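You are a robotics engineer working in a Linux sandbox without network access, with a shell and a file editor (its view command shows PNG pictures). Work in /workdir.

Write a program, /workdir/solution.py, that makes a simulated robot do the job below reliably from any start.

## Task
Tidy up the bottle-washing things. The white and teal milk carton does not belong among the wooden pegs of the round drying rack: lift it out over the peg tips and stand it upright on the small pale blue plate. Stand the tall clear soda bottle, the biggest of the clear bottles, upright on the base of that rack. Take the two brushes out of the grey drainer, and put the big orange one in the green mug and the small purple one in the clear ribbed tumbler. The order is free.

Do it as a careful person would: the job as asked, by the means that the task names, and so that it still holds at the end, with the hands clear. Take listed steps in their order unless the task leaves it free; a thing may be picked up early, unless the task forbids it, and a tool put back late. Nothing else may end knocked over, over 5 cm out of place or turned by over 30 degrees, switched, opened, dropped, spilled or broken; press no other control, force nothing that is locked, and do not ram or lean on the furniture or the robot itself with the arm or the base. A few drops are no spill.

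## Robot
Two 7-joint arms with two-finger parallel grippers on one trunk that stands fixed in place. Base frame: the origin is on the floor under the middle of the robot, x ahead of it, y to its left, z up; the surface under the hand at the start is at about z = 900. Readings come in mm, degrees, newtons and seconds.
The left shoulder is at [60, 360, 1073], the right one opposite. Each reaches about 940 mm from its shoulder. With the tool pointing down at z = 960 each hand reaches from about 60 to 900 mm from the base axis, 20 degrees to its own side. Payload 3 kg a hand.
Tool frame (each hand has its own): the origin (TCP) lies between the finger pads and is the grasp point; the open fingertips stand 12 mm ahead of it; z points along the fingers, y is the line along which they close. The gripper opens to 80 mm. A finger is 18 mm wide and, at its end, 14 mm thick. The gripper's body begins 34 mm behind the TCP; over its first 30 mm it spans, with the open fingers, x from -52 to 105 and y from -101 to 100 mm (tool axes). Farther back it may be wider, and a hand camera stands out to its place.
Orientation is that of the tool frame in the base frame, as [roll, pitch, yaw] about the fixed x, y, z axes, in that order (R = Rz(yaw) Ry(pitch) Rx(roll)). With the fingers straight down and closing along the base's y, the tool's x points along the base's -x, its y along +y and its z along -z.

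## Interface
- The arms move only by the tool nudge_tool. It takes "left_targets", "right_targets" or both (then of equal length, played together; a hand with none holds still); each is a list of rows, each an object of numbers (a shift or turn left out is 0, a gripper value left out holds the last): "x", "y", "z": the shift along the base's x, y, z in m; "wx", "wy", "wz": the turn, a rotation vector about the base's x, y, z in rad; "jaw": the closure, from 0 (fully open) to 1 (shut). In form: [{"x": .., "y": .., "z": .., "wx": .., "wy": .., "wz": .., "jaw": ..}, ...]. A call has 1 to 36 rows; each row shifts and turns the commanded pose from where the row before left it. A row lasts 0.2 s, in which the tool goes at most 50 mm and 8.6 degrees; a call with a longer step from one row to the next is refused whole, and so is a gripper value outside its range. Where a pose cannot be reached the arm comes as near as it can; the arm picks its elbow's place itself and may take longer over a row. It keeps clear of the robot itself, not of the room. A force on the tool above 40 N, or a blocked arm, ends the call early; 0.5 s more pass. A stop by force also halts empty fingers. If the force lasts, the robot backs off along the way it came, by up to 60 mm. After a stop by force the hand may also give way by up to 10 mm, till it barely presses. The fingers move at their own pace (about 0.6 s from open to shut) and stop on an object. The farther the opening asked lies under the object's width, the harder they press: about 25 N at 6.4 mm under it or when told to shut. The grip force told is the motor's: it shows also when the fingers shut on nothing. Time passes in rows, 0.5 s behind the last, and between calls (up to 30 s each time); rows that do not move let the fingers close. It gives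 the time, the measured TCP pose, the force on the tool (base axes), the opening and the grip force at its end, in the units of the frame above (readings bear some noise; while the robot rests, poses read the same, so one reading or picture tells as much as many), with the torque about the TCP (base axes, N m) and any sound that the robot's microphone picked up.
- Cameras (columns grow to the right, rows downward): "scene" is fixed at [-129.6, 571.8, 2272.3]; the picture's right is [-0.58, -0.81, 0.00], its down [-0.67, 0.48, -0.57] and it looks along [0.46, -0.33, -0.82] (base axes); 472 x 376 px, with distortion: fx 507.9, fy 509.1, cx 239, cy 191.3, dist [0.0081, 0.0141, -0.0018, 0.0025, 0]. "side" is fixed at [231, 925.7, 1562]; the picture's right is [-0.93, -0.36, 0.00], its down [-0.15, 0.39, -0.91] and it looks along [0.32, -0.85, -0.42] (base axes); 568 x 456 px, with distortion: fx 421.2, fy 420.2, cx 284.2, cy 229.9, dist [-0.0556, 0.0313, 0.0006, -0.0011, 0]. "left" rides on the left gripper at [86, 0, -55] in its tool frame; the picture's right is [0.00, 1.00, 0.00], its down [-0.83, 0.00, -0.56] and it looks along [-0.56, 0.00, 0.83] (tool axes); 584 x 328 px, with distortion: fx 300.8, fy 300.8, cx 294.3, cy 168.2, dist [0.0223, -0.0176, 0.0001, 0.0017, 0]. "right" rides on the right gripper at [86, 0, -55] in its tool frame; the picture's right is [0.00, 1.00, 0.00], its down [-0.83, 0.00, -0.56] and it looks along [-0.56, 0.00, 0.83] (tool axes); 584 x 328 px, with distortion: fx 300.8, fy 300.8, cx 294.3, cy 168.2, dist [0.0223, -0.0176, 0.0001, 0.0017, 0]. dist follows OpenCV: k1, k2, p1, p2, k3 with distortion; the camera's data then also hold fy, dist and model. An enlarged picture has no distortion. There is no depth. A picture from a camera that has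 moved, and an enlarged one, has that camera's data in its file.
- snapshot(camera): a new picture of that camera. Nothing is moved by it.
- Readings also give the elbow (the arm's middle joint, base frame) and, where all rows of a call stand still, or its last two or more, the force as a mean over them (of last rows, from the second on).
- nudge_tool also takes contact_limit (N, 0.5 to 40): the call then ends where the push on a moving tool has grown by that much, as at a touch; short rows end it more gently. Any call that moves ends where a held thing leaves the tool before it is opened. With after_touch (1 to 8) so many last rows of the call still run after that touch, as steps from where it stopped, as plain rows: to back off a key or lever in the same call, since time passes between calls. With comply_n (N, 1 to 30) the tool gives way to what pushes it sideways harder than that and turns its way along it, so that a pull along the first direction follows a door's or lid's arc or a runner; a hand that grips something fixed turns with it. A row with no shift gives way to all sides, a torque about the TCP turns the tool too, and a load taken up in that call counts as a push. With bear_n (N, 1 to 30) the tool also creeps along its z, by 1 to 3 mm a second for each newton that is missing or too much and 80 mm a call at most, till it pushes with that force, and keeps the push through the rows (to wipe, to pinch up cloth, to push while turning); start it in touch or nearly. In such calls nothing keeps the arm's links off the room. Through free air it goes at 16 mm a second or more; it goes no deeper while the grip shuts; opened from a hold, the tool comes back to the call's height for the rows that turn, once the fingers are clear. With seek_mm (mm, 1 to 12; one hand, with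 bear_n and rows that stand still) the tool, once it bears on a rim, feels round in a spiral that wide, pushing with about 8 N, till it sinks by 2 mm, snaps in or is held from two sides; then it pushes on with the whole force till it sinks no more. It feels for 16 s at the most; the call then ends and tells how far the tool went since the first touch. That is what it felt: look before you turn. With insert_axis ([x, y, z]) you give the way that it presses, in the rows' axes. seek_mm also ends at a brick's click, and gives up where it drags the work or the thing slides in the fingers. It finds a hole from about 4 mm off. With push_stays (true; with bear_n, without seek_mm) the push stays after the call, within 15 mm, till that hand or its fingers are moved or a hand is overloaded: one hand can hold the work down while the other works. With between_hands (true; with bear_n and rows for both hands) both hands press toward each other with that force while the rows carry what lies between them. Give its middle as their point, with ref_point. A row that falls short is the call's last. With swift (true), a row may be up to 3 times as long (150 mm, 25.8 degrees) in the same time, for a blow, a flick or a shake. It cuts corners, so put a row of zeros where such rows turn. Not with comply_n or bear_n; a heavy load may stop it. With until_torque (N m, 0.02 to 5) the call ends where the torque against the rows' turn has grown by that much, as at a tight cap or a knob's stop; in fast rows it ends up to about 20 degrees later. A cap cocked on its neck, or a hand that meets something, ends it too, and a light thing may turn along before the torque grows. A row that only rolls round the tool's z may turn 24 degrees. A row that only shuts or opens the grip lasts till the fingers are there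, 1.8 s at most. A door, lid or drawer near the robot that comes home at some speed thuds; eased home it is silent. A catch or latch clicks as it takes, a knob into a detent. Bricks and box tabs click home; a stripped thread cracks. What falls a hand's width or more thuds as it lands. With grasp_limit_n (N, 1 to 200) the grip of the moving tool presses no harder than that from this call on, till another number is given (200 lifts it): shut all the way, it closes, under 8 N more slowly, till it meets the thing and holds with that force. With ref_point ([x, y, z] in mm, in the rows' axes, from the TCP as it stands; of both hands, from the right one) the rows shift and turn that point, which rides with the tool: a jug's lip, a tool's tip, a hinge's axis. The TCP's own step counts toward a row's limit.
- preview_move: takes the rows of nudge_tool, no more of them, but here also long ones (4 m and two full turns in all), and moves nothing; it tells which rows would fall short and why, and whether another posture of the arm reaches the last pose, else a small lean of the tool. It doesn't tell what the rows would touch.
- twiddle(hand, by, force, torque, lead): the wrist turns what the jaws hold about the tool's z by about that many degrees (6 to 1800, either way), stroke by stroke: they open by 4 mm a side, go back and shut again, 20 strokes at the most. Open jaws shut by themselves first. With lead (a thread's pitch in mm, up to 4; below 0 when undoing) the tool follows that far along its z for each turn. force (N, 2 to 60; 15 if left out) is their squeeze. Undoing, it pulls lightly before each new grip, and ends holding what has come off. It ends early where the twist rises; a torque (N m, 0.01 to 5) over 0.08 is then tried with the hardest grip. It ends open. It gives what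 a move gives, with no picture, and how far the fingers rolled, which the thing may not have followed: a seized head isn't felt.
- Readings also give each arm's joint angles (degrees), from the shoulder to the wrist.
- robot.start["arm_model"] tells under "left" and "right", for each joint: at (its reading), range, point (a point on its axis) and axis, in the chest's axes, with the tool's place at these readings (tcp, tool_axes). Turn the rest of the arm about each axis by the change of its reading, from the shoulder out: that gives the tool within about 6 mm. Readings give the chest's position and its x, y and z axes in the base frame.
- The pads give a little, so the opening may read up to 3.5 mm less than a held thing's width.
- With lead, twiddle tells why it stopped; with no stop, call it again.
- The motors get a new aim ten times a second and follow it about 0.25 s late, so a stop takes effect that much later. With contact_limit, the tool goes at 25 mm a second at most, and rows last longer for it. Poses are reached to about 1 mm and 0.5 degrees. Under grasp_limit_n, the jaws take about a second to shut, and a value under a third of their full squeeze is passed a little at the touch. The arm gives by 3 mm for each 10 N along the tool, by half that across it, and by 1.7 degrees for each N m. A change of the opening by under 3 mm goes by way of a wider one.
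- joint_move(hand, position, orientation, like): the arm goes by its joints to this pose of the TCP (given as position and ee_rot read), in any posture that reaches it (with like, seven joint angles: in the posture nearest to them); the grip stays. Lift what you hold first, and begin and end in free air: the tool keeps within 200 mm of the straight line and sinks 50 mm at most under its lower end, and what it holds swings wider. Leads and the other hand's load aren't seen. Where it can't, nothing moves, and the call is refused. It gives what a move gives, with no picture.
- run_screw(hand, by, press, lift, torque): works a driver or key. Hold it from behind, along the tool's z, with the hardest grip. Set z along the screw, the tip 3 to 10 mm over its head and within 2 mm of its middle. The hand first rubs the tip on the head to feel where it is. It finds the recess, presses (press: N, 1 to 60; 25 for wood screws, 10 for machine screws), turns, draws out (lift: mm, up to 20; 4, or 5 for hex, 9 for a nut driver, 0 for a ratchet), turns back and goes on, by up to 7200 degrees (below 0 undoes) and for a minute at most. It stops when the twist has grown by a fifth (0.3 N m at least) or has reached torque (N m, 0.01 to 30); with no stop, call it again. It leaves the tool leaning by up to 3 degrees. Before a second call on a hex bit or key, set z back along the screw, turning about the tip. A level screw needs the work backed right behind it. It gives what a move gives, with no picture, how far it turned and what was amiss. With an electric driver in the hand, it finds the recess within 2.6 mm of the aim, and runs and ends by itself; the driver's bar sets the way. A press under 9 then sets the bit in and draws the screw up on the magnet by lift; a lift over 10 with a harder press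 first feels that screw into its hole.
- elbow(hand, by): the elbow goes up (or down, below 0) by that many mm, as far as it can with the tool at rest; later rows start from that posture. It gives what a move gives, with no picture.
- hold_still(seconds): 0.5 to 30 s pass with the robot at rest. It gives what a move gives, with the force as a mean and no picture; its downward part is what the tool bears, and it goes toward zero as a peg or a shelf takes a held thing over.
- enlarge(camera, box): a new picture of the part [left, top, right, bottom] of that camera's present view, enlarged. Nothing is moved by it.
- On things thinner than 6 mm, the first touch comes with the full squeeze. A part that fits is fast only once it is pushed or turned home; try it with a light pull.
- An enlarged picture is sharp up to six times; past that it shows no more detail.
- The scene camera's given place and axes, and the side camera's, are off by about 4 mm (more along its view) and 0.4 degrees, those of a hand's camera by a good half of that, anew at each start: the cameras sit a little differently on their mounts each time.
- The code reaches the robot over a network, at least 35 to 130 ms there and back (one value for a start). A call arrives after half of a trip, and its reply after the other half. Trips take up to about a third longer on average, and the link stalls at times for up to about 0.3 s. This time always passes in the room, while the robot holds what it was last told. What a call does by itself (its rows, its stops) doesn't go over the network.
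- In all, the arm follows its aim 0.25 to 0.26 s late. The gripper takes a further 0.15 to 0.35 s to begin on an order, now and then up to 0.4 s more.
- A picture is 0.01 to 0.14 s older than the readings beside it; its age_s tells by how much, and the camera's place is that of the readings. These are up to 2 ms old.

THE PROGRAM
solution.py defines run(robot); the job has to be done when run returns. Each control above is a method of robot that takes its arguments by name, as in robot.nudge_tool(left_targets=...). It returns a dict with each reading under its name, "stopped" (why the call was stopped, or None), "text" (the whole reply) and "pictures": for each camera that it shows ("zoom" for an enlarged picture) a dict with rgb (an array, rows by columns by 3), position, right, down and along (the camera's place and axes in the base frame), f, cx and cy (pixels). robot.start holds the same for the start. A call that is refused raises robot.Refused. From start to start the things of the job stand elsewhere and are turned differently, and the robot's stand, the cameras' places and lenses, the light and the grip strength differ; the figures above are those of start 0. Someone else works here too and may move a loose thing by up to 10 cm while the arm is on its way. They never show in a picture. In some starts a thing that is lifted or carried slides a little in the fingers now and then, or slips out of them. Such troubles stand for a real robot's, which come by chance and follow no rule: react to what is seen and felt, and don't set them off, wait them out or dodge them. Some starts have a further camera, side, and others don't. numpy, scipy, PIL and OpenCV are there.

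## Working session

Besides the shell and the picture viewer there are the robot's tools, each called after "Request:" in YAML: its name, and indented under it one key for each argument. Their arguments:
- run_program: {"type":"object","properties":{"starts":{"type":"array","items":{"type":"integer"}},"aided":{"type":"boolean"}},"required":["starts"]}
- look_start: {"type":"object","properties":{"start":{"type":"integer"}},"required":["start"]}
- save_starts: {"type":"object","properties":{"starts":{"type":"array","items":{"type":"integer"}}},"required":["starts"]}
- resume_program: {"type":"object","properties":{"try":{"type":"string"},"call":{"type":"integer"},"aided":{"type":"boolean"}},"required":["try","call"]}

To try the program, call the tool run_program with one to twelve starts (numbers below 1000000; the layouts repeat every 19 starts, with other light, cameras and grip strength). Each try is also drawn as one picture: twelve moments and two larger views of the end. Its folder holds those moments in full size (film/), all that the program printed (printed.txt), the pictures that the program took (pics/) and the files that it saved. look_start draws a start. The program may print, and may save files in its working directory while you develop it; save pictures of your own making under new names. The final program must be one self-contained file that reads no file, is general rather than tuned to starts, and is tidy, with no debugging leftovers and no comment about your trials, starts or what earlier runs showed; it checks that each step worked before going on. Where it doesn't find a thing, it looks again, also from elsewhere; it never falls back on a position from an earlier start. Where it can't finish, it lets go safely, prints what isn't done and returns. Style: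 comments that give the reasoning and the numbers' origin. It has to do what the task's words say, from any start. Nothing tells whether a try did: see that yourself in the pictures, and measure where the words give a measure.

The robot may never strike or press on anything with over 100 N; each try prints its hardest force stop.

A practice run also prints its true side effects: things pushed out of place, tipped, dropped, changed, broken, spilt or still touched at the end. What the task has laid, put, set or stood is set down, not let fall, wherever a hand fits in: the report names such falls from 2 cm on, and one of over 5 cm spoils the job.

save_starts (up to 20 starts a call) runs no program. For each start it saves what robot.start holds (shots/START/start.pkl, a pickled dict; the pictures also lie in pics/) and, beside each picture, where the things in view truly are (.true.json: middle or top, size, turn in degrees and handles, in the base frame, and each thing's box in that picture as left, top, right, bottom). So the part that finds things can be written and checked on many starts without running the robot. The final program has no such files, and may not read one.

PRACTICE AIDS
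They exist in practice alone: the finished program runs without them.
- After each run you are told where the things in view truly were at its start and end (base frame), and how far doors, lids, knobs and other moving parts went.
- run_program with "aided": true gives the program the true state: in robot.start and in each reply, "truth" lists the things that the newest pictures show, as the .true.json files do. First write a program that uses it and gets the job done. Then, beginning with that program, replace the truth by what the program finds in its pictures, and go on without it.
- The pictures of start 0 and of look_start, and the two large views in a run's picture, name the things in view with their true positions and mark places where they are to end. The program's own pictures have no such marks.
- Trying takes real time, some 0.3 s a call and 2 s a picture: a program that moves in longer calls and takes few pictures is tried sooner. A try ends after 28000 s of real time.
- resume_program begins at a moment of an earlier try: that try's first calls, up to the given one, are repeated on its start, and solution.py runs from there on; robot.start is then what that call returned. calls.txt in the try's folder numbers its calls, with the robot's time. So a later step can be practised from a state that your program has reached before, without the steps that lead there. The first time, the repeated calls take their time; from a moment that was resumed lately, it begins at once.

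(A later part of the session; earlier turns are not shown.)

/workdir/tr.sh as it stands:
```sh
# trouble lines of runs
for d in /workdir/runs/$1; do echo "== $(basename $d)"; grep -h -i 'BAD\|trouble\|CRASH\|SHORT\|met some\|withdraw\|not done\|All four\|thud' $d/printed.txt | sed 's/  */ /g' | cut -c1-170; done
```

Request:
run_program:
  starts: [401,402,403,404,405,406,407,408,409,410,304,310]
  aided: true

```text
start 401: the program ran to its end; ended at 530 s after 340 calls; force stops 0; side effects: none; picture: runs/030_start401/film.png
truly, at the start (base frame, mm): milk carton middle [600.0, -150.0, 1017.0], turned -37.0 degrees; dessert plate middle [463.0, 118.0, 909.0], turned -156.0 degrees; soda bottle middle [501.0, -377.0, 1012.0], turned -73.0 degrees; bottle drying rack middle [600.0, -150.0, 1000.0], turned -90.0 degrees; bottle brush middle [884.0, 375.0, 1020.0], turned -90.0 degrees; green plastic mug middle [892.0, -37.0, 959.0], turned 90.0 degrees; teat brush middle [864.0, 390.0, 990.0], turned -90.0 degrees; ribbed tumbler middle [758.0, -82.0, 968.0], turned 77.0 degrees
truly, at the end (base frame, mm): milk carton middle [463.0, 116.0, 1000.0], turned 50.0 degrees; dessert plate middle [463.0, 117.0, 909.0], turned -148.0 degrees; soda bottle middle [598.0, -150.0, 1034.0], turned -53.0 degrees; bottle drying rack middle [600.0, -150.0, 1000.0], turned -90.0 degrees; bottle brush middle [891.0, -24.0, 1014.0], turned -73.0 degrees; green plastic mug middle [892.0, -38.0, 959.0], turned 90.0 degrees; teat brush middle [759.0, -69.0, 987.0], turned -85.0 degrees; ribbed tumbler middle [758.0, -82.0, 968.0], turned 77.0 degrees
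truly, parts that move: bottle warmer dial turns from 0 (shut) to 110 (open) degrees: 0 at the start, 0 to 0 on the way, 0 at the end; dish soap bottle pump slides from 0 (shut) to 14 (open) mm: -0 at the start, -0 to -0 on the way, -0 at the end; kitchen tap spout turns from 0 (shut) to 75 (open) degrees: 0 at the start, 0 to 0 on the way, 0 at the end; kitchen tap lever turns from 0 (shut) to 28 (open) degrees: -0 at the start, -0 to -0 on the way, -0 at the end; steam steriliser lid turns from 0 (shut) to 88 (open) degrees: -0 at the start, -0 to -0 on the way, -0 at the end

start 402: the program ran to its end; ended at 517 s after 338 calls; force stops 0; side effects: none; picture: runs/030_start402/film.png
truly, at the start (base frame, mm): milk carton middle [550.0, -150.0, 1017.0], turned -37.0 degrees; dessert plate middle [442.0, 139.0, 909.0], turned 63.0 degrees; soda bottle middle [350.0, -515.0, 1012.0], turned -63.0 degrees; bottle drying rack middle [550.0, -150.0, 1000.0], turned -90.0 degrees; bottle brush middle [834.0, 375.0, 1020.0], turned -90.0 degrees; green plastic mug middle [842.0, -37.0, 959.0], turned 90.0 degrees; teat brush middle [814.0, 390.0, 990.0], turned -90.0 degrees; ribbed tumbler middle [743.0, 38.0, 968.0], turned 91.0 degrees; dish soap bottle pump middle [867.0, 228.0, 1164.0], slid to -0.0 (shut 0.0, open 14.0)
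truly, at the end (base frame, mm): milk carton middle [444.0, 139.0, 1000.0], turned 49.0 degrees; dessert plate middle [444.0, 139.0, 909.0], turned 71.0 degrees; soda bottle middle [549.0, -148.0, 1034.0], turned -15.0 degrees; bottle drying rack middle [550.0, -150.0, 1000.0], turned -90.0 degrees; bottle brush middle [824.0, -82.0, 1014.0], turned -71.0 degrees; green plastic mug middle [842.0, -37.0, 959.0], turned 90.0 degrees; teat brush middle [748.0, 48.0, 987.0], turned -92.0 degrees; ribbed tumbler middle [743.0, 37.0, 968.0], turned 91.0 degrees; pink baby bottle teat middle [625.0, -485.0, 1061.0], turned -90.0 degrees; blue baby bottle teat middle [630.0, -395.0, 1061.0], turned -90.0 degrees
truly, parts that move: dish soap bottle pump slides from 0 (shut) to 14 (open) mm: -0 at the start, -0 to -0 on the way, -0 at the end; bottle warmer dial turns from 0 (shut) to 110 (open) degrees: 0 at the start, 0 to 0 on the way, 0 at the end; steam steriliser lid turns from 0 (shut) to 88 (open) degrees: -0 at the start, -0 to -0 on the way, -0 at the end; kitchen tap spout turns from 0 (shut) to 75 (open) degrees: 0 at the start, 0 to 0 on the way, 0 at the end; kitchen tap lever turns from 0 (shut) to 28 (open) degrees: -0 at the start, -0 to -0 on the way, -0 at the end; steam steriliser start button slides from 0 (shut) to 3 (open) mm: -0 at the start, -0 to -0 on the way, -0 at the end

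start 403: the program ran to its end; ended at 525 s after 356 calls; force stops 0; side effects: none; picture: runs/030_start403/film.png
truly, at the start (base frame, mm): milk carton middle [500.0, -200.0, 1017.0], turned -37.0 degrees; dessert plate middle [414.0, 80.0, 909.0], turned 28.0 degrees; soda bottle middle [301.0, -349.0, 1012.0], turned -98.0 degrees; bottle drying rack middle [500.0, -200.0, 1000.0], turned -90.0 degrees; bottle brush middle [784.0, 325.0, 1020.0], turned -90.0 degrees; green plastic mug middle [792.0, -87.0, 959.0], turned 90.0 degrees; teat brush middle [764.0, 340.0, 990.0], turned -90.0 degrees; ribbed tumbler middle [608.0, -20.0, 968.0], turned 152.0 degrees; blue baby bottle teat middle [580.0, -445.0, 1061.0], turned -90.0 degrees; pink baby bottle teat middle [575.0, -535.0, 1061.0], turned -90.0 degrees
truly, at the end (base frame, mm): milk carton middle [413.0, 80.0, 1000.0], turned 49.0 degrees; dessert plate middle [413.0, 79.0, 909.0], turned 36.0 degrees; soda bottle middle [502.0, -198.0, 1034.0], turned 11.0 degrees; bottle drying rack middle [500.0, -199.0, 1000.0], turned -90.0 degrees; bottle brush middle [762.0, -118.0, 1014.0], turned -106.0 degrees; green plastic mug middle [792.0, -87.0, 959.0], turned 90.0 degrees; teat brush middle [609.0, -30.0, 987.0], turned -136.0 degrees; ribbed tumbler middle [608.0, -19.0, 968.0], turned 152.0 degrees; blue baby bottle teat middle [580.0, -445.0, 1061.0], turned -90.0 degrees; pink baby bottle teat middle [575.0, -535.0, 1061.0], turned -90.0 degrees
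truly, parts that move: dish soap bottle pump slides from 0 (shut) to 14 (open) mm: -0 at the start, -0 to -0 on the way, -0 at the end; kitchen tap spout turns from 0 (shut) to 75 (open) degrees: 0 at the start, 0 to 0 on the way, 0 at the end; bottle warmer dial turns from 0 (shut) to 110 (open) degrees: 0 at the start, 0 to 0 on the way, 0 at the end; steam steriliser lid turns from 0 (shut) to 88 (open) degrees: -0 at the start, -0 to -0 on the way, -0 at the end; kitchen tap lever turns from 0 (shut) to 28 (open) degrees: -0 at the start, -0 to -0 on the way, -0 at the end

start 404: the program ran to its end; ended at 512 s after 339 calls; force stops 0; side effects: none; picture: runs/030_start404/film.png
truly, at the start (base frame, mm): milk carton middle [500.0, -200.0, 1017.0], turned -37.0 degrees; dessert plate middle [413.0, 119.0, 909.0], turned -111.0 degrees; soda bottle middle [424.0, -562.0, 1012.0], turned -42.0 degrees; bottle drying rack middle [500.0, -200.0, 1000.0], turned -90.0 degrees; bottle brush middle [784.0, 325.0, 1020.0], turned -90.0 degrees; green plastic mug middle [792.0, -87.0, 959.0], turned 90.0 degrees; teat brush middle [764.0, 340.0, 990.0], turned -90.0 degrees; ribbed tumbler middle [696.0, 43.0, 968.0], turned 29.0 degrees; blue baby bottle teat middle [580.0, -445.0, 1061.0], turned -90.0 degrees
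truly, at the end (base frame, mm): milk carton middle [412.0, 117.0, 1002.0], turned 52.0 degrees; dessert plate middle [414.0, 120.0, 909.0], turned -109.0 degrees; soda bottle middle [501.0, -201.0, 1034.0], turned 17.0 degrees; bottle drying rack middle [501.0, -201.0, 1000.0], turned -90.0 degrees; bottle brush middle [765.0, -124.0, 1014.0], turned -105.0 degrees; green plastic mug middle [792.0, -87.0, 959.0], turned 90.0 degrees; teat brush middle [701.0, 54.0, 987.0], turned -61.0 degrees; ribbed tumbler middle [696.0, 43.0, 968.0], turned 29.0 degrees; blue baby bottle teat middle [580.0, -445.0, 1061.0], turned -90.0 degrees; pink baby bottle teat middle [575.0, -535.0, 1061.0], turned -90.0 degrees
truly, parts that move: dish soap bottle pump slides from 0 (shut) to 14 (open) mm: -0 at the start, -0 to -0 on the way, -0 at the end; kitchen tap spout turns from 0 (shut) to 75 (open) degrees: 0 at the start, 0 to 0 on the way, 0 at the end; bottle warmer dial turns from 0 (shut) to 110 (open) degrees: 0 at the start, 0 to 0 on the way, 0 at the end; steam steriliser lid turns from 0 (shut) to 88 (open) degrees: -0 at the start, -0 to -0 on the way, -0 at the end; kitchen tap lever turns from 0 (shut) to 28 (open) degrees: -0 at the start, -0 to -0 on the way, -0 at the end

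start 405: the program ran to its end; ended at 518 s after 361 calls; force stops 0; side effects: none; picture: runs/030_start405/film.png
truly, at the start (base frame, mm): milk carton middle [550.0, -150.0, 1017.0], turned -37.0 degrees; dessert plate middle [420.0, 156.0, 909.0], turned 74.0 degrees; soda bottle middle [385.0, -477.0, 1012.0], turned -127.0 degrees; bottle drying rack middle [550.0, -150.0, 1000.0], turned -90.0 degrees; bottle brush middle [834.0, 375.0, 1020.0], turned -90.0 degrees; green plastic mug middle [842.0, -38.0, 959.0], turned 90.0 degrees; teat brush middle [814.0, 390.0, 990.0], turned -90.0 degrees; ribbed tumbler middle [776.0, 90.0, 968.0], turned -47.0 degrees
truly, at the end (base frame, mm): milk carton middle [419.0, 156.0, 1000.0], turned 59.0 degrees; dessert plate middle [419.0, 156.0, 909.0], turned 76.0 degrees; soda bottle middle [551.0, -152.0, 1034.0], turned -83.0 degrees; bottle drying rack middle [550.0, -152.0, 1000.0], turned -90.0 degrees; bottle brush middle [815.0, -73.0, 1014.0], turned -104.0 degrees; green plastic mug middle [842.0, -38.0, 959.0], turned 90.0 degrees; teat brush middle [776.0, 102.0, 986.0], turned -77.0 degrees; ribbed tumbler middle [776.0, 90.0, 968.0], turned -47.0 degrees; pink baby bottle teat middle [625.0, -485.0, 1061.0], turned -90.0 degrees; blue baby bottle teat middle [630.0, -395.0, 1061.0], turned -90.0 degrees
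truly, parts that move: dish soap bottle pump slides from 0 (shut) to 14 (open) mm: -0 at the start, -0 to -0 on the way, -0 at the end; bottle warmer dial turns from 0 (shut) to 110 (open) degrees: 0 at the start, 0 to 0 on the way, 0 at the end; steam steriliser lid turns from 0 (shut) to 88 (open) degrees: -0 at the start, -0 to -0 on the way, -0 at the end; kitchen tap spout turns from 0 (shut) to 75 (open) degrees: 0 at the start, 0 to 0 on the way, 0 at the end; kitchen tap lever turns from 0 (shut) to 28 (open) degrees: -0 at the start, -0 to -0 on the way, -0 at the end; steam steriliser start button slides from 0 (shut) to 3 (open) mm: -0 at the start, -0 to -0 on the way, -0 at the end

start 406: the program ran to its end; ended at 502 s after 336 calls; force stops 0; side effects: none; picture: runs/030_start406/film.png
truly, at the start (base frame, mm): milk carton middle [550.0, -150.0, 1017.0], turned -37.0 degrees; dessert plate middle [479.0, 140.0, 909.0], turned -98.0 degrees; soda bottle middle [341.0, -397.0, 1012.0], turned 21.0 degrees; bottle drying rack middle [550.0, -150.0, 1000.0], turned -90.0 degrees; bottle brush middle [834.0, 375.0, 1020.0], turned -90.0 degrees; green plastic mug middle [842.0, -38.0, 959.0], turned 90.0 degrees; teat brush middle [814.0, 390.0, 990.0], turned -90.0 degrees; ribbed tumbler middle [890.0, 27.0, 968.0], turned -90.0 degrees; blue baby bottle teat middle [630.0, -395.0, 1061.0], turned -90.0 degrees
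truly, at the end (base frame, mm): milk carton middle [478.0, 139.0, 1000.0], turned 48.0 degrees; dessert plate middle [477.0, 139.0, 909.0], turned -90.0 degrees; soda bottle middle [550.0, -147.0, 1034.0], turned 90.0 degrees; bottle drying rack middle [550.0, -149.0, 1000.0], turned -91.0 degrees; bottle brush middle [813.0, -70.0, 1014.0], turned -102.0 degrees; green plastic mug middle [842.0, -38.0, 959.0], turned 90.0 degrees; teat brush middle [880.0, 35.0, 987.0], turned -73.0 degrees; ribbed tumbler middle [890.0, 27.0, 968.0], turned -90.0 degrees; pink baby bottle teat middle [625.0, -485.0, 1061.0], turned -90.0 degrees; blue baby bottle teat middle [630.0, -395.0, 1061.0], turned -90.0 degrees
truly, parts that move: dish soap bottle pump slides from 0 (shut) to 14 (open) mm: -0 at the start, -0 to -0 on the way, -0 at the end; bottle warmer dial turns from 0 (shut) to 110 (open) degrees: 0 at the start, 0 to 0 on the way, 0 at the end; steam steriliser lid turns from 0 (shut) to 88 (open) degrees: -0 at the start, -0 to -0 on the way, -0 at the end; kitchen tap spout turns from 0 (shut) to 75 (open) degrees: 0 at the start, 0 to 0 on the way, 0 at the end; kitchen tap lever turns from 0 (shut) to 28 (open) degrees: -0 at the start, -0 to -0 on the way, -0 at the end

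start 407: the program ran to its end; ended at 536 s after 342 calls; force stops 0; side effects: none; picture: runs/030_start407/film.png
truly, at the start (base frame, mm): milk carton middle [550.0, -150.0, 1017.0], turned -37.0 degrees; dessert plate middle [402.0, 71.0, 909.0], turned -77.0 degrees; soda bottle middle [343.0, -473.0, 1012.0], turned 52.0 degrees; bottle drying rack middle [550.0, -150.0, 1000.0], turned -90.0 degrees; bottle brush middle [834.0, 375.0, 1020.0], turned -90.0 degrees; green plastic mug middle [842.0, -37.0, 959.0], turned 90.0 degrees; teat brush middle [814.0, 390.0, 990.0], turned -90.0 degrees; ribbed tumbler middle [890.0, 27.0, 968.0], turned -90.0 degrees; blue baby bottle teat middle [630.0, -395.0, 1061.0], turned -90.0 degrees
truly, at the end (base frame, mm): milk carton middle [401.0, 71.0, 1000.0], turned 50.0 degrees; dessert plate middle [402.0, 71.0, 909.0], turned -71.0 degrees; soda bottle middle [550.0, -149.0, 1034.0], turned 92.0 degrees; bottle drying rack middle [551.0, -149.0, 1000.0], turned -90.0 degrees; bottle brush middle [812.0, -67.0, 1014.0], turned -104.0 degrees; green plastic mug middle [842.0, -37.0, 959.0], turned 90.0 degrees; teat brush middle [882.0, 37.0, 987.0], turned -80.0 degrees; ribbed tumbler middle [890.0, 27.0, 968.0], turned -90.0 degrees; pink baby bottle teat middle [625.0, -485.0, 1061.0], turned -90.0 degrees; blue baby bottle teat middle [630.0, -395.0, 1061.0], turned -90.0 degrees
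truly, parts that move: dish soap bottle pump slides from 0 (shut) to 14 (open) mm: -0 at the start, -0 to -0 on the way, -0 at the end; bottle warmer dial turns from 0 (shut) to 110 (open) degrees: 0 at the start, 0 to 0 on the way, 0 at the end; steam steriliser lid turns from 0 (shut) to 88 (open) degrees: -0 at the start, -0 to -0 on the way, -0 at the end; kitchen tap spout turns from 0 (shut) to 75 (open) degrees: 0 at the start, 0 to 0 on the way, 0 at the end; kitchen tap lever turns from 0 (shut) to 28 (open) degrees: -0 at the start, -0 to -0 on the way, -0 at the end; steam steriliser start button slides from 0 (shut) to 3 (open) mm: -0 at the start, -0 to -0 on the way, -0 at the end

start 408: the program ran to its end; ended at 527 s after 335 calls; force stops 0; side effects: none; picture: runs/030_start408/film.png
truly, at the start (base frame, mm): milk carton middle [600.0, -150.0, 1017.0], turned -37.0 degrees; dessert plate middle [515.0, 205.0, 909.0], turned 61.0 degrees; soda bottle middle [495.0, -454.0, 1012.0], turned 137.0 degrees; bottle drying rack middle [600.0, -150.0, 1000.0], turned -90.0 degrees; bottle brush middle [884.0, 375.0, 1020.0], turned -90.0 degrees; green plastic mug middle [892.0, -38.0, 959.0], turned 90.0 degrees; teat brush middle [864.0, 390.0, 990.0], turned -90.0 degrees; ribbed tumbler middle [778.0, -43.0, 968.0], turned 168.0 degrees; blue baby bottle teat middle [680.0, -395.0, 1061.0], turned -90.0 degrees; dish soap bottle pump middle [917.0, 228.0, 1164.0], slid to -0.0 (shut 0.0, open 14.0)
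truly, at the end (base frame, mm): milk carton middle [516.0, 205.0, 1000.0], turned 49.0 degrees; dessert plate middle [517.0, 205.0, 909.0], turned 64.0 degrees; soda bottle middle [599.0, -150.0, 1034.0], turned 177.0 degrees; bottle drying rack middle [600.0, -151.0, 1000.0], turned -90.0 degrees; bottle brush middle [860.0, -55.0, 1014.0], turned -101.0 degrees; green plastic mug middle [892.0, -38.0, 959.0], turned 90.0 degrees; teat brush middle [771.0, -32.0, 987.0], turned -81.0 degrees; ribbed tumbler middle [778.0, -43.0, 968.0], turned 168.0 degrees
truly, parts that move: dish soap bottle pump slides from 0 (shut) to 14 (open) mm: -0 at the start, -0 to -0 on the way, -0 at the end; bottle warmer dial turns from 0 (shut) to 110 (open) degrees: 0 at the start, 0 to 0 on the way, 0 at the end; kitchen tap spout turns from 0 (shut) to 75 (open) degrees: 0 at the start, 0 to 0 on the way, 0 at the end; kitchen tap lever turns from 0 (shut) to 28 (open) degrees: -0 at the start, -0 to -0 on the way, -0 at the end; steam steriliser lid turns from 0 (shut) to 88 (open) degrees: -0 at the start, -0 to -0 on the way, -0 at the end

start 409: the program ran to its end; ended at 530 s after 338 calls; force stops 0; side effects: none; picture: runs/030_start409/film.png
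truly, at the start (base frame, mm): milk carton middle [600.0, -100.0, 1017.0], turned -37.0 degrees; dessert plate middle [530.0, 123.0, 909.0], turned -161.0 degrees; soda bottle middle [330.0, -441.0, 1012.0], turned 31.0 degrees; bottle drying rack middle [600.0, -100.0, 1000.0], turned -90.0 degrees; bottle brush middle [884.0, 425.0, 1020.0], turned -90.0 degrees; green plastic mug middle [892.0, 12.0, 959.0], turned 90.0 degrees; teat brush middle [864.0, 440.0, 990.0], turned -90.0 degrees; ribbed tumbler middle [751.0, 26.0, 968.0], turned -164.0 degrees; dish soap bottle pump middle [917.0, 278.0, 1164.0], slid to -0.0 (shut 0.0, open 14.0)
truly, at the end (base frame, mm): milk carton middle [533.0, 120.0, 1002.0], turned -30.0 degrees; dessert plate middle [530.0, 122.0, 909.0], turned -149.0 degrees; soda bottle middle [598.0, -100.0, 1034.0], turned 92.0 degrees; bottle drying rack middle [600.0, -100.0, 1000.0], turned -90.0 degrees; bottle brush middle [865.0, -23.0, 1014.0], turned -101.0 degrees; green plastic mug middle [892.0, 12.0, 959.0], turned 90.0 degrees; teat brush middle [763.0, 20.0, 987.0], turned -96.0 degrees; ribbed tumbler middle [751.0, 26.0, 968.0], turned -164.0 degrees
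truly, parts that move: dish soap bottle pump slides from 0 (shut) to 14 (open) mm: -0 at the start, -0 to -0 on the way, -0 at the end; steam steriliser lid turns from 0 (shut) to 88 (open) degrees: -0 at the start, -0 to -0 on the way, -0 at the end; bottle warmer dial turns from 0 (shut) to 110 (open) degrees: 0 at the start, 0 to 0 on the way, 0 at the end; kitchen tap spout turns from 0 (shut) to 75 (open) degrees: 0 at the start, 0 to 0 on the way, 0 at the end; kitchen tap lever turns from 0 (shut) to 28 (open) degrees: -0 at the start, -0 to -0 on the way, -0 at the end

start 410: the program ran to its end; ended at 540 s after 347 calls; force stops 0; side effects: none; picture: runs/030_start410/film.png
truly, at the start (base frame, mm): milk carton middle [500.0, -200.0, 1017.0], turned -37.0 degrees; dessert plate middle [402.0, 158.0, 909.0], turned -76.0 degrees; soda bottle middle [263.0, -452.0, 1012.0], turned -47.0 degrees; bottle drying rack middle [500.0, -200.0, 1000.0], turned -90.0 degrees; bottle brush middle [784.0, 325.0, 1020.0], turned -90.0 degrees; green plastic mug middle [792.0, -88.0, 959.0], turned 90.0 degrees; teat brush middle [764.0, 340.0, 990.0], turned -90.0 degrees; ribbed tumbler middle [840.0, -23.0, 968.0], turned -90.0 degrees; blue baby bottle teat middle [580.0, -445.0, 1061.0], turned -90.0 degrees
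truly, at the end (base frame, mm): milk carton middle [401.0, 157.0, 1000.0], turned 61.0 degrees; dessert plate middle [402.0, 157.0, 909.0], turned -68.0 degrees; soda bottle middle [502.0, -199.0, 1034.0], turned 83.0 degrees; bottle drying rack middle [501.0, -199.0, 1000.0], turned -90.0 degrees; bottle brush middle [764.0, -120.0, 1014.0], turned -104.0 degrees; green plastic mug middle [792.0, -88.0, 959.0], turned 90.0 degrees; teat brush middle [835.0, -13.0, 987.0], turned -54.0 degrees; ribbed tumbler middle [840.0, -23.0, 968.0], turned -90.0 degrees; blue baby bottle teat middle [580.0, -445.0, 1061.0], turned -90.0 degrees; pink baby bottle teat middle [575.0, -535.0, 1061.0], turned -90.0 degrees
truly, parts that move: dish soap bottle pump slides from 0 (shut) to 14 (open) mm: -0 at the start, -0 to -0 on the way, -0 at the end; kitchen tap spout turns from 0 (shut) to 75 (open) degrees: 0 at the start, 0 to 0 on the way, 0 at the end; bottle warmer dial turns from 0 (shut) to 110 (open) degrees: 0 at the start, 0 to 0 on the way, 0 at the end; steam steriliser lid turns from 0 (shut) to 88 (open) degrees: -0 at the start, -0 to -0 on the way, -0 at the end; kitchen tap lever turns from 0 (shut) to 28 (open) degrees: -0 at the start, -0 to -0 on the way, -0 at the end; steam steriliser start button slides from 0 (shut) to 3 (open) mm: -0 at the start, -0 to -0 on the way, -0 at the end

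start 304: the program ran to its end; ended at 516 s after 348 calls; force stops 0; side effects: none; picture: runs/030_start304/film.png
truly, at the start (base frame, mm): milk carton middle [500.0, -100.0, 1017.0], turned -37.0 degrees; dessert plate middle [361.0, 142.0, 909.0], turned 83.0 degrees; soda bottle middle [404.0, -438.0, 1012.0], turned 84.0 degrees; bottle drying rack middle [500.0, -100.0, 1000.0], turned -90.0 degrees; bottle brush middle [784.0, 425.0, 1020.0], turned -90.0 degrees; green plastic mug middle [792.0, 12.0, 959.0], turned 90.0 degrees; teat brush middle [764.0, 440.0, 990.0], turned -90.0 degrees; ribbed tumbler middle [840.0, 77.0, 968.0], turned -90.0 degrees
truly, at the end (base frame, mm): milk carton middle [361.0, 140.0, 1000.0], turned -40.0 degrees; dessert plate middle [361.0, 140.0, 909.0], turned 90.0 degrees; soda bottle middle [500.0, -99.0, 1034.0], turned 140.0 degrees; bottle drying rack middle [500.0, -100.0, 1000.0], turned -90.0 degrees; bottle brush middle [766.0, -24.0, 1014.0], turned -140.0 degrees; green plastic mug middle [792.0, 13.0, 959.0], turned 90.0 degrees; teat brush middle [839.0, 88.0, 986.0], turned -46.0 degrees; ribbed tumbler middle [840.0, 77.0, 968.0], turned -90.0 degrees; pink baby bottle teat middle [575.0, -435.0, 1061.0], turned -90.0 degrees; blue baby bottle teat middle [580.0, -345.0, 1061.0], turned -90.0 degrees; steam steriliser lid middle [684.0, -620.0, 1152.0], turned to -0.0 degrees (shut 0.0, open 88.0)
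truly, parts that move: steam steriliser lid turns from 0 (shut) to 88 (open) degrees: -0 at the start, -0 to -0 on the way, -0 at the end; dish soap bottle pump slides from 0 (shut) to 14 (open) mm: -0 at the start, -0 to -0 on the way, -0 at the end; bottle warmer dial turns from 0 (shut) to 110 (open) degrees: 0 at the start, 0 to 0 on the way, 0 at the end; kitchen tap spout turns from 0 (shut) to 75 (open) degrees: 0 at the start, 0 to 0 on the way, 0 at the end; kitchen tap lever turns from 0 (shut) to 28 (open) degrees: -0 at the start, -0 to -0 on the way, -0 at the end

start 310: the program ran to its end; ended at 509 s after 367 calls; force stops 0; side effects: none; picture: runs/030_start310/film.png
truly, at the start (base frame, mm): milk carton middle [550.0, -150.0, 1017.0], turned -37.0 degrees; dessert plate middle [420.0, 156.0, 909.0], turned 74.0 degrees; soda bottle middle [385.0, -477.0, 1012.0], turned -127.0 degrees; bottle drying rack middle [550.0, -150.0, 1000.0], turned -90.0 degrees; bottle brush middle [834.0, 375.0, 1020.0], turned -90.0 degrees; green plastic mug middle [842.0, -37.0, 959.0], turned 90.0 degrees; teat brush middle [814.0, 390.0, 990.0], turned -90.0 degrees; ribbed tumbler middle [776.0, 90.0, 968.0], turned -47.0 degrees; blue baby bottle teat middle [630.0, -395.0, 1061.0], turned -90.0 degrees
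truly, at the end (base frame, mm): milk carton middle [421.0, 158.0, 1002.0], turned 50.0 degrees; dessert plate middle [419.0, 156.0, 909.0], turned 74.0 degrees; soda bottle middle [547.0, -151.0, 1034.0], turned -87.0 degrees; bottle drying rack middle [550.0, -151.0, 1000.0], turned -91.0 degrees; bottle brush middle [814.0, -71.0, 1014.0], turned -100.0 degrees; green plastic mug middle [842.0, -37.0, 959.0], turned 90.0 degrees; teat brush middle [776.0, 102.0, 986.0], turned -78.0 degrees; ribbed tumbler middle [776.0, 90.0, 968.0], turned -47.0 degrees; pink baby bottle teat middle [625.0, -485.0, 1061.0], turned -90.0 degrees; blue baby bottle teat middle [630.0, -395.0, 1061.0], turned -90.0 degrees
truly, parts that move: dish soap bottle pump slides from 0 (shut) to 14 (open) mm: -0 at the start, -0 to -0 on the way, -0 at the end; bottle warmer dial turns from 0 (shut) to 110 (open) degrees: 0 at the start, 0 to 0 on the way, 0 at the end; steam steriliser lid turns from 0 (shut) to 88 (open) degrees: -0 at the start, -0 to -0 on the way, -0 at the end; kitchen tap spout turns from 0 (shut) to 75 (open) degrees: 0 at the start, 0 to 0 on the way, 0 at the end; kitchen tap lever turns from 0 (shut) to 28 (open) degrees: -0 at the start, -0 to -0 on the way, -0 at the end; steam steriliser start button slides from 0 (shut) to 3 (open) mm: -0 at the start, -0 to -0 on the way, -0 at the end
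```

```bash
cd /workdir && sh tr.sh '030*' | head -150
```

```text
== 030_start304
 80 SHORT right hand would fall short: row 6, 7 (row 6: the arm would meet the other arm; short by 9.0 mm and 1.0 degrees; no clear posture reaches the last pose from her
 81 SHORT right hand would fall short: row 7 (row 7: the arm would meet the other arm; short by 21.0 mm and 4.0 degrees; no clear posture reaches the last pose from here;
 82 SHORT right hand would fall short: row 7 (row 7: the arm would meet the other arm; short by 38.0 mm and 7.0 degrees; no clear posture reaches the last pose from here;
 83 SHORT right hand would fall short: row 7 (row 7: the arm would meet the other arm; short by 28.0 mm and 5.0 degrees; no clear posture reaches the last pose from here;
 201 SHORT right hand would fall short: row 15 (row 15: the arm would meet the robot's body; short by 8.0 mm and 2.0 degrees; no clear posture reaches the last pose from 
 202 SHORT right hand would fall short: row 15 (row 15: the arm would meet the robot's body; short by 8.0 mm and 2.0 degrees; no clear posture reaches the last pose from 
 203 SHORT right hand would fall short: row 16 (row 16: the arm would meet the robot's body; short by 11.0 mm and 4.0 degrees; no clear posture reaches the last pose from
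 204 SHORT right hand would fall short: row 17 (row 17: the arm would meet the robot's body; short by 10.0 mm and 4.0 degrees; no clear posture reaches the last pose from
All four things are in their places.
== 030_start310
 look 10 orange brush 0.59 err [13 2 -1] tilt 39/38 1.6s BAD
 205 SHORT left hand would fall short: row 4, 5 (row 4: joint 3, 7 at its end (1 is at the shoulder); short by 45.0 mm and 1.0 degrees; another posture of the arm reaches
 206 SHORT left hand would fall short: row 3, 4, 5, 6, 7, 8, 9 (row 3: joint 3, 7 at its end (1 is at the shoulder); short by 21.0 mm and 1.0 degrees; another posture of 
 207 SHORT left hand would fall short: row 4, 5, 6 (row 4: joint 3, 7 at its end (1 is at the shoulder); short by 39.0 mm and 1.0 degrees; another posture of the arm reac
 208 SHORT left hand would fall short: row 4, 5, 6 (row 4: joint 3, 7 at its end (1 is at the shoulder); short by 24.0 mm and 1.0 degrees; another posture of the arm reac
Trouble with the milk carton: the left hand has no free way.
 209 SHORT left hand would fall short: row 4, 5 (row 4: joint 3, 7 at its end (1 is at the shoulder); short by 45.0 mm and 1.0 degrees; another posture of the arm reaches
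 210 SHORT left hand would fall short: row 3, 4, 5, 6, 7, 8, 9 (row 3: joint 3, 7 at its end (1 is at the shoulder); short by 21.0 mm and 1.0 degrees; another posture of 
 211 SHORT left hand would fall short: row 4, 5, 6 (row 4: joint 3, 7 at its end (1 is at the shoulder); short by 39.0 mm and 1.0 degrees; another posture of the arm reac
 212 SHORT left hand would fall short: row 4, 5, 6 (row 4: joint 3, 7 at its end (1 is at the shoulder); short by 24.0 mm and 1.0 degrees; another posture of the arm reac
While withdrawing: the left hand has no free way.
 221 SHORT left hand would fall short: row 2, 3, 4, 5, 6, 7, 8, 9, 10, 11, 12, 13 (row 2: joint 3, 7 at its end (1 is at the shoulder); short by 26.0 mm and 2.0 degrees; 
 222 SHORT left hand would fall short: row 1, 2, 3, 4, 5, 6, 7, 8, 9, 10, 11, 12, 13, 14 (row 1: joint 3, 7 at its end (1 is at the shoulder); short by 6.0 mm and 0.0 deg
 223 SHORT left hand would fall short: row 1, 2, 3, 4, 5, 6, 7, 8, 9, 10, 11, 12, 13, 14 (row 1: joint 3, 7 at its end (1 is at the shoulder); short by 6.0 mm and 0.0 deg
 224 SHORT left hand would fall short: row 2, 3, 4, 5, 6, 7, 8, 9, 10, 11, 12, 13 (row 2: joint 3, 7 at its end (1 is at the shoulder); short by 26.0 mm and 3.0 degrees; 
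 288 SHORT left hand would fall short: row 7, 8 (row 7: joint 3 at its end (1 is at the shoulder); short by 9.0 mm and 2.0 degrees; another posture of the arm reaches the
 289 SHORT left hand would fall short: row 7, 8, 9 (row 7: joint 3 at its end (1 is at the shoulder); short by 35.0 mm and 7.0 degrees; another posture of the arm reaches
 290 SHORT left hand would fall short: row 7, 8 (row 7: joint 3 at its end (1 is at the shoulder); short by 30.0 mm and 6.0 degrees; another posture of the arm reaches th
 291 SHORT left hand would fall short: row 8, 9 (row 8: joint 3 at its end (1 is at the shoulder); short by 13.0 mm and 3.0 degrees; another posture of the arm reaches th
 328 SHORT left hand would fall short: row 14, 15 (row 14: joint 1, 2 at its end (1 is at the shoulder); short by 12.0 mm and 0.0 degrees; another posture of the arm reac
 329 SHORT left hand would fall short: row 13, 14, 15 (row 13: joint 1, 2 at its end (1 is at the shoulder); short by 12.0 mm and 1.0 degrees; another posture of the arm 
 330 SHORT left hand would fall short: row 15 (row 15: joint 1, 2 at its end (1 is at the shoulder); short by 22.0 mm and 1.0 degrees; another posture of the arm reaches 
 337 SHORT left hand would fall short: row 2, 3, 4, 10, 11, 12 (row 2: joint 1, 2 at its end (1 is at the shoulder); short by 22.0 mm and 1.0 degrees; another posture of 
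 338 SHORT left hand would fall short: row 3, 9, 10, 11, 12 (row 3: joint 1, 2 at its end (1 is at the shoulder); short by 34.0 mm and 2.0 degrees; another posture of the
 339 SHORT left hand would fall short: row 9, 10, 11, 12, 13 (row 9: joint 1, 3 at its end (1 is at the shoulder); short by 22.0 mm and 1.0 degrees; another posture of th
 340 SHORT left hand would fall short: row 9, 10, 11, 12, 13 (row 9: joint 1, 3 at its end (1 is at the shoulder); short by 33.0 mm and 2.0 degrees; another posture of th
 341 SHORT left hand would fall short: row 2, 3, 4, 5, 6, 7, 8, 9, 10, 12 (row 2: joint 1, 2 at its end (1 is at the shoulder); short by 31.0 mm and 2.0 degrees; another 
 342 SHORT left hand would fall short: row 2, 3, 4, 5, 6, 10, 11, 12, 13, 15 (row 2: joint 1, 2 at its end (1 is at the shoulder); short by 22.0 mm and 2.0 degrees; anoth
 343 SHORT left hand would fall short: row 8, 9, 10, 11, 12, 13, 14 (row 8: joint 1, 2, 3 at its end (1 is at the shoulder); short by 37.0 mm and 3.0 degrees; another pos
 344 SHORT left hand would fall short: row 8, 9, 10, 11, 12, 13, 14, 16 (row 8: joint 1, 3 at its end (1 is at the shoulder); short by 43.0 mm and 3.0 degrees; another po
All four things are in their places.
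== 030_start401
 look 10 orange brush 0.59 err [13 -1 -2] tilt 36/38 1.5s BAD
All four things are in their places.
== 030_start402
 look 10 orange brush 0.58 err [13 2 0] tilt 39/38 1.3s BAD
All four things are in their places.
== 030_start403
 280 SHORT left hand would fall short: row 6, 7, 8, 9, 10, 11 (row 6: joint 3 at its end (1 is at the shoulder); short by 29.0 mm and 3.0 degrees; another posture of the 
 281 SHORT left hand would fall short: row 5, 6, 7, 8, 9, 10, 11 (row 5: joint 3 at its end (1 is at the shoulder); short by 29.0 mm and 3.0 degrees; another posture of t
 282 SHORT left hand would fall short: row 7, 8, 9, 10, 11, 12 (row 7: joint 3 at its end (1 is at the shoulder); short by 39.0 mm and 4.0 degrees; another posture of the
 283 SHORT left hand would fall short: row 6, 7, 8, 9, 10, 11 (row 6: joint 3 at its end (1 is at the shoulder); short by 37.0 mm and 4.0 degrees; another posture of the 
 284 SHORT left hand would fall short: row 7 (row 7: joint 3 at its end (1 is at the shoulder); short by 22.0 mm and 2.0 degrees; another posture of the arm reaches the l
 285 SHORT left hand would fall short: row 5, 6, 7, 8, 9, 10, 11, 12, 13 (row 5: joint 3 at its end (1 is at the shoulder); short by 31.0 mm and 2.0 degrees; another post
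 286 SHORT left hand would fall short: row 7, 8, 9 (row 7: joint 3 at its end (1 is at the shoulder); short by 22.0 mm and 1.0 degrees; another posture of the arm reaches
 287 SHORT left hand would fall short: row 5, 6, 7, 8, 9, 10, 11, 12, 13 (row 5: joint 3 at its end (1 is at the shoulder); short by 41.0 mm and 3.0 degrees; another post
 324 SHORT left hand would fall short: row 8 (row 8: joint 3 at its end (1 is at the shoulder); short by 4.0 mm and 0.0 degrees; another posture of the arm reaches the la
 325 SHORT left hand would fall short: row 8 (row 8: joint 3 at its end (1 is at the shoulder); short by 6.0 mm and 0.0 degrees; another posture of the arm reaches the la
 326 SHORT left hand would fall short: row 8 (row 8: joint 3 at its end (1 is at the shoulder); short by 6.0 mm and 0.0 degrees; another posture of the arm reaches the la
 327 SHORT left hand would fall short: row 9 (row 9: joint 3 at its end (1 is at the shoulder); short by 4.0 mm and 0.0 degrees; another posture of the arm reaches the la
All four things are in their places.
== 030_start404
 look 10 orange brush 0.60 err [13 -2 0] tilt 38/38 2.8s BAD
All four things are in their places.
== 030_start405
 138 SHORT right hand would fall short: row 6 (row 6: the arm would meet the other arm; short by 19.0 mm and 4.0 degrees; no clear posture reaches the last pose from here
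 139 SHORT right hand would fall short: row 5, 6 (row 5: the arm would meet the other arm; short by 39.0 mm and 5.0 degrees; no clear posture reaches the last pose from h
 140 SHORT right hand would fall short: row 6 (row 6: the arm would meet the other arm; short by 31.0 mm and 5.0 degrees; no clear posture reaches the last pose from here
 141 SHORT right hand would fall short: row 5, 6 (row 5: the arm would meet the other arm; short by 15.0 mm and 2.0 degrees; no clear posture reaches the last pose from h
 289 SHORT left hand would fall short: row 8 (row 8: joint 3 at its end (1 is at the shoulder); short by 39.0 mm and 8.0 degrees; another posture of the arm reaches the l
 290 SHORT left hand would fall short: row 7, 8, 9 (row 7: joint 3 at its end (1 is at the shoulder); short by 32.0 mm and 7.0 degrees; another posture of the arm reaches
 291 SHORT left hand would fall short: row 7, 8 (row 7: joint 3 at its end (1 is at the shoulder); short by 29.0 mm and 6.0 degrees; another posture of the arm reaches th
 292 SHORT left hand would fall short: row 8, 9 (row 8: joint 3 at its end (1 is at the shoulder); short by 13.0 mm and 3.0 degrees; another posture of the arm reaches th
 341 SHORT left hand would fall short: row 5 (row 5: joint 3 at its end (1 is at the shoulder); short by 33.0 mm and 4.0 degrees; another posture of the arm reaches the l
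 342 SHORT left hand would fall short: row 4, 5 (row 4: joint 3 at its end (1 is at the shoulder); short by 8.0 mm and 1.0 degrees; another posture of the arm reaches the
 343 SHORT left hand would fall short: row 4, 5 (row 4: joint 3 at its end (1 is at the shoulder); short by 40.0 mm and 8.0 degrees; another posture of the arm reaches th
 344 SHORT left hand would fall short: row 4, 5, 6 (row 4: joint 3 at its end (1 is at the shoulder); short by 12.0 mm and 1.0 degrees; another posture of the arm reaches
All four things are in their places.
== 030_start406
All four things are in their places.
== 030_start407
All four things are in their places.
== 030_start408
All four things are in their places.
== 030_start409
All four things are in their places.
== 030_start410
 look 10 orange brush 0.61 err [14 -1 -1] tilt 38/38 1.5s BAD
 199 SHORT left hand would fall short: row 9 (row 9: joint 3 at its end (1 is at the shoulder); short by 7.0 mm and 2.0 degrees; another posture of the arm reaches the la
 look 24 plate 0.28 err [1 1 0] tilt 0/0 0.4s BAD
All four things are in their places.
```

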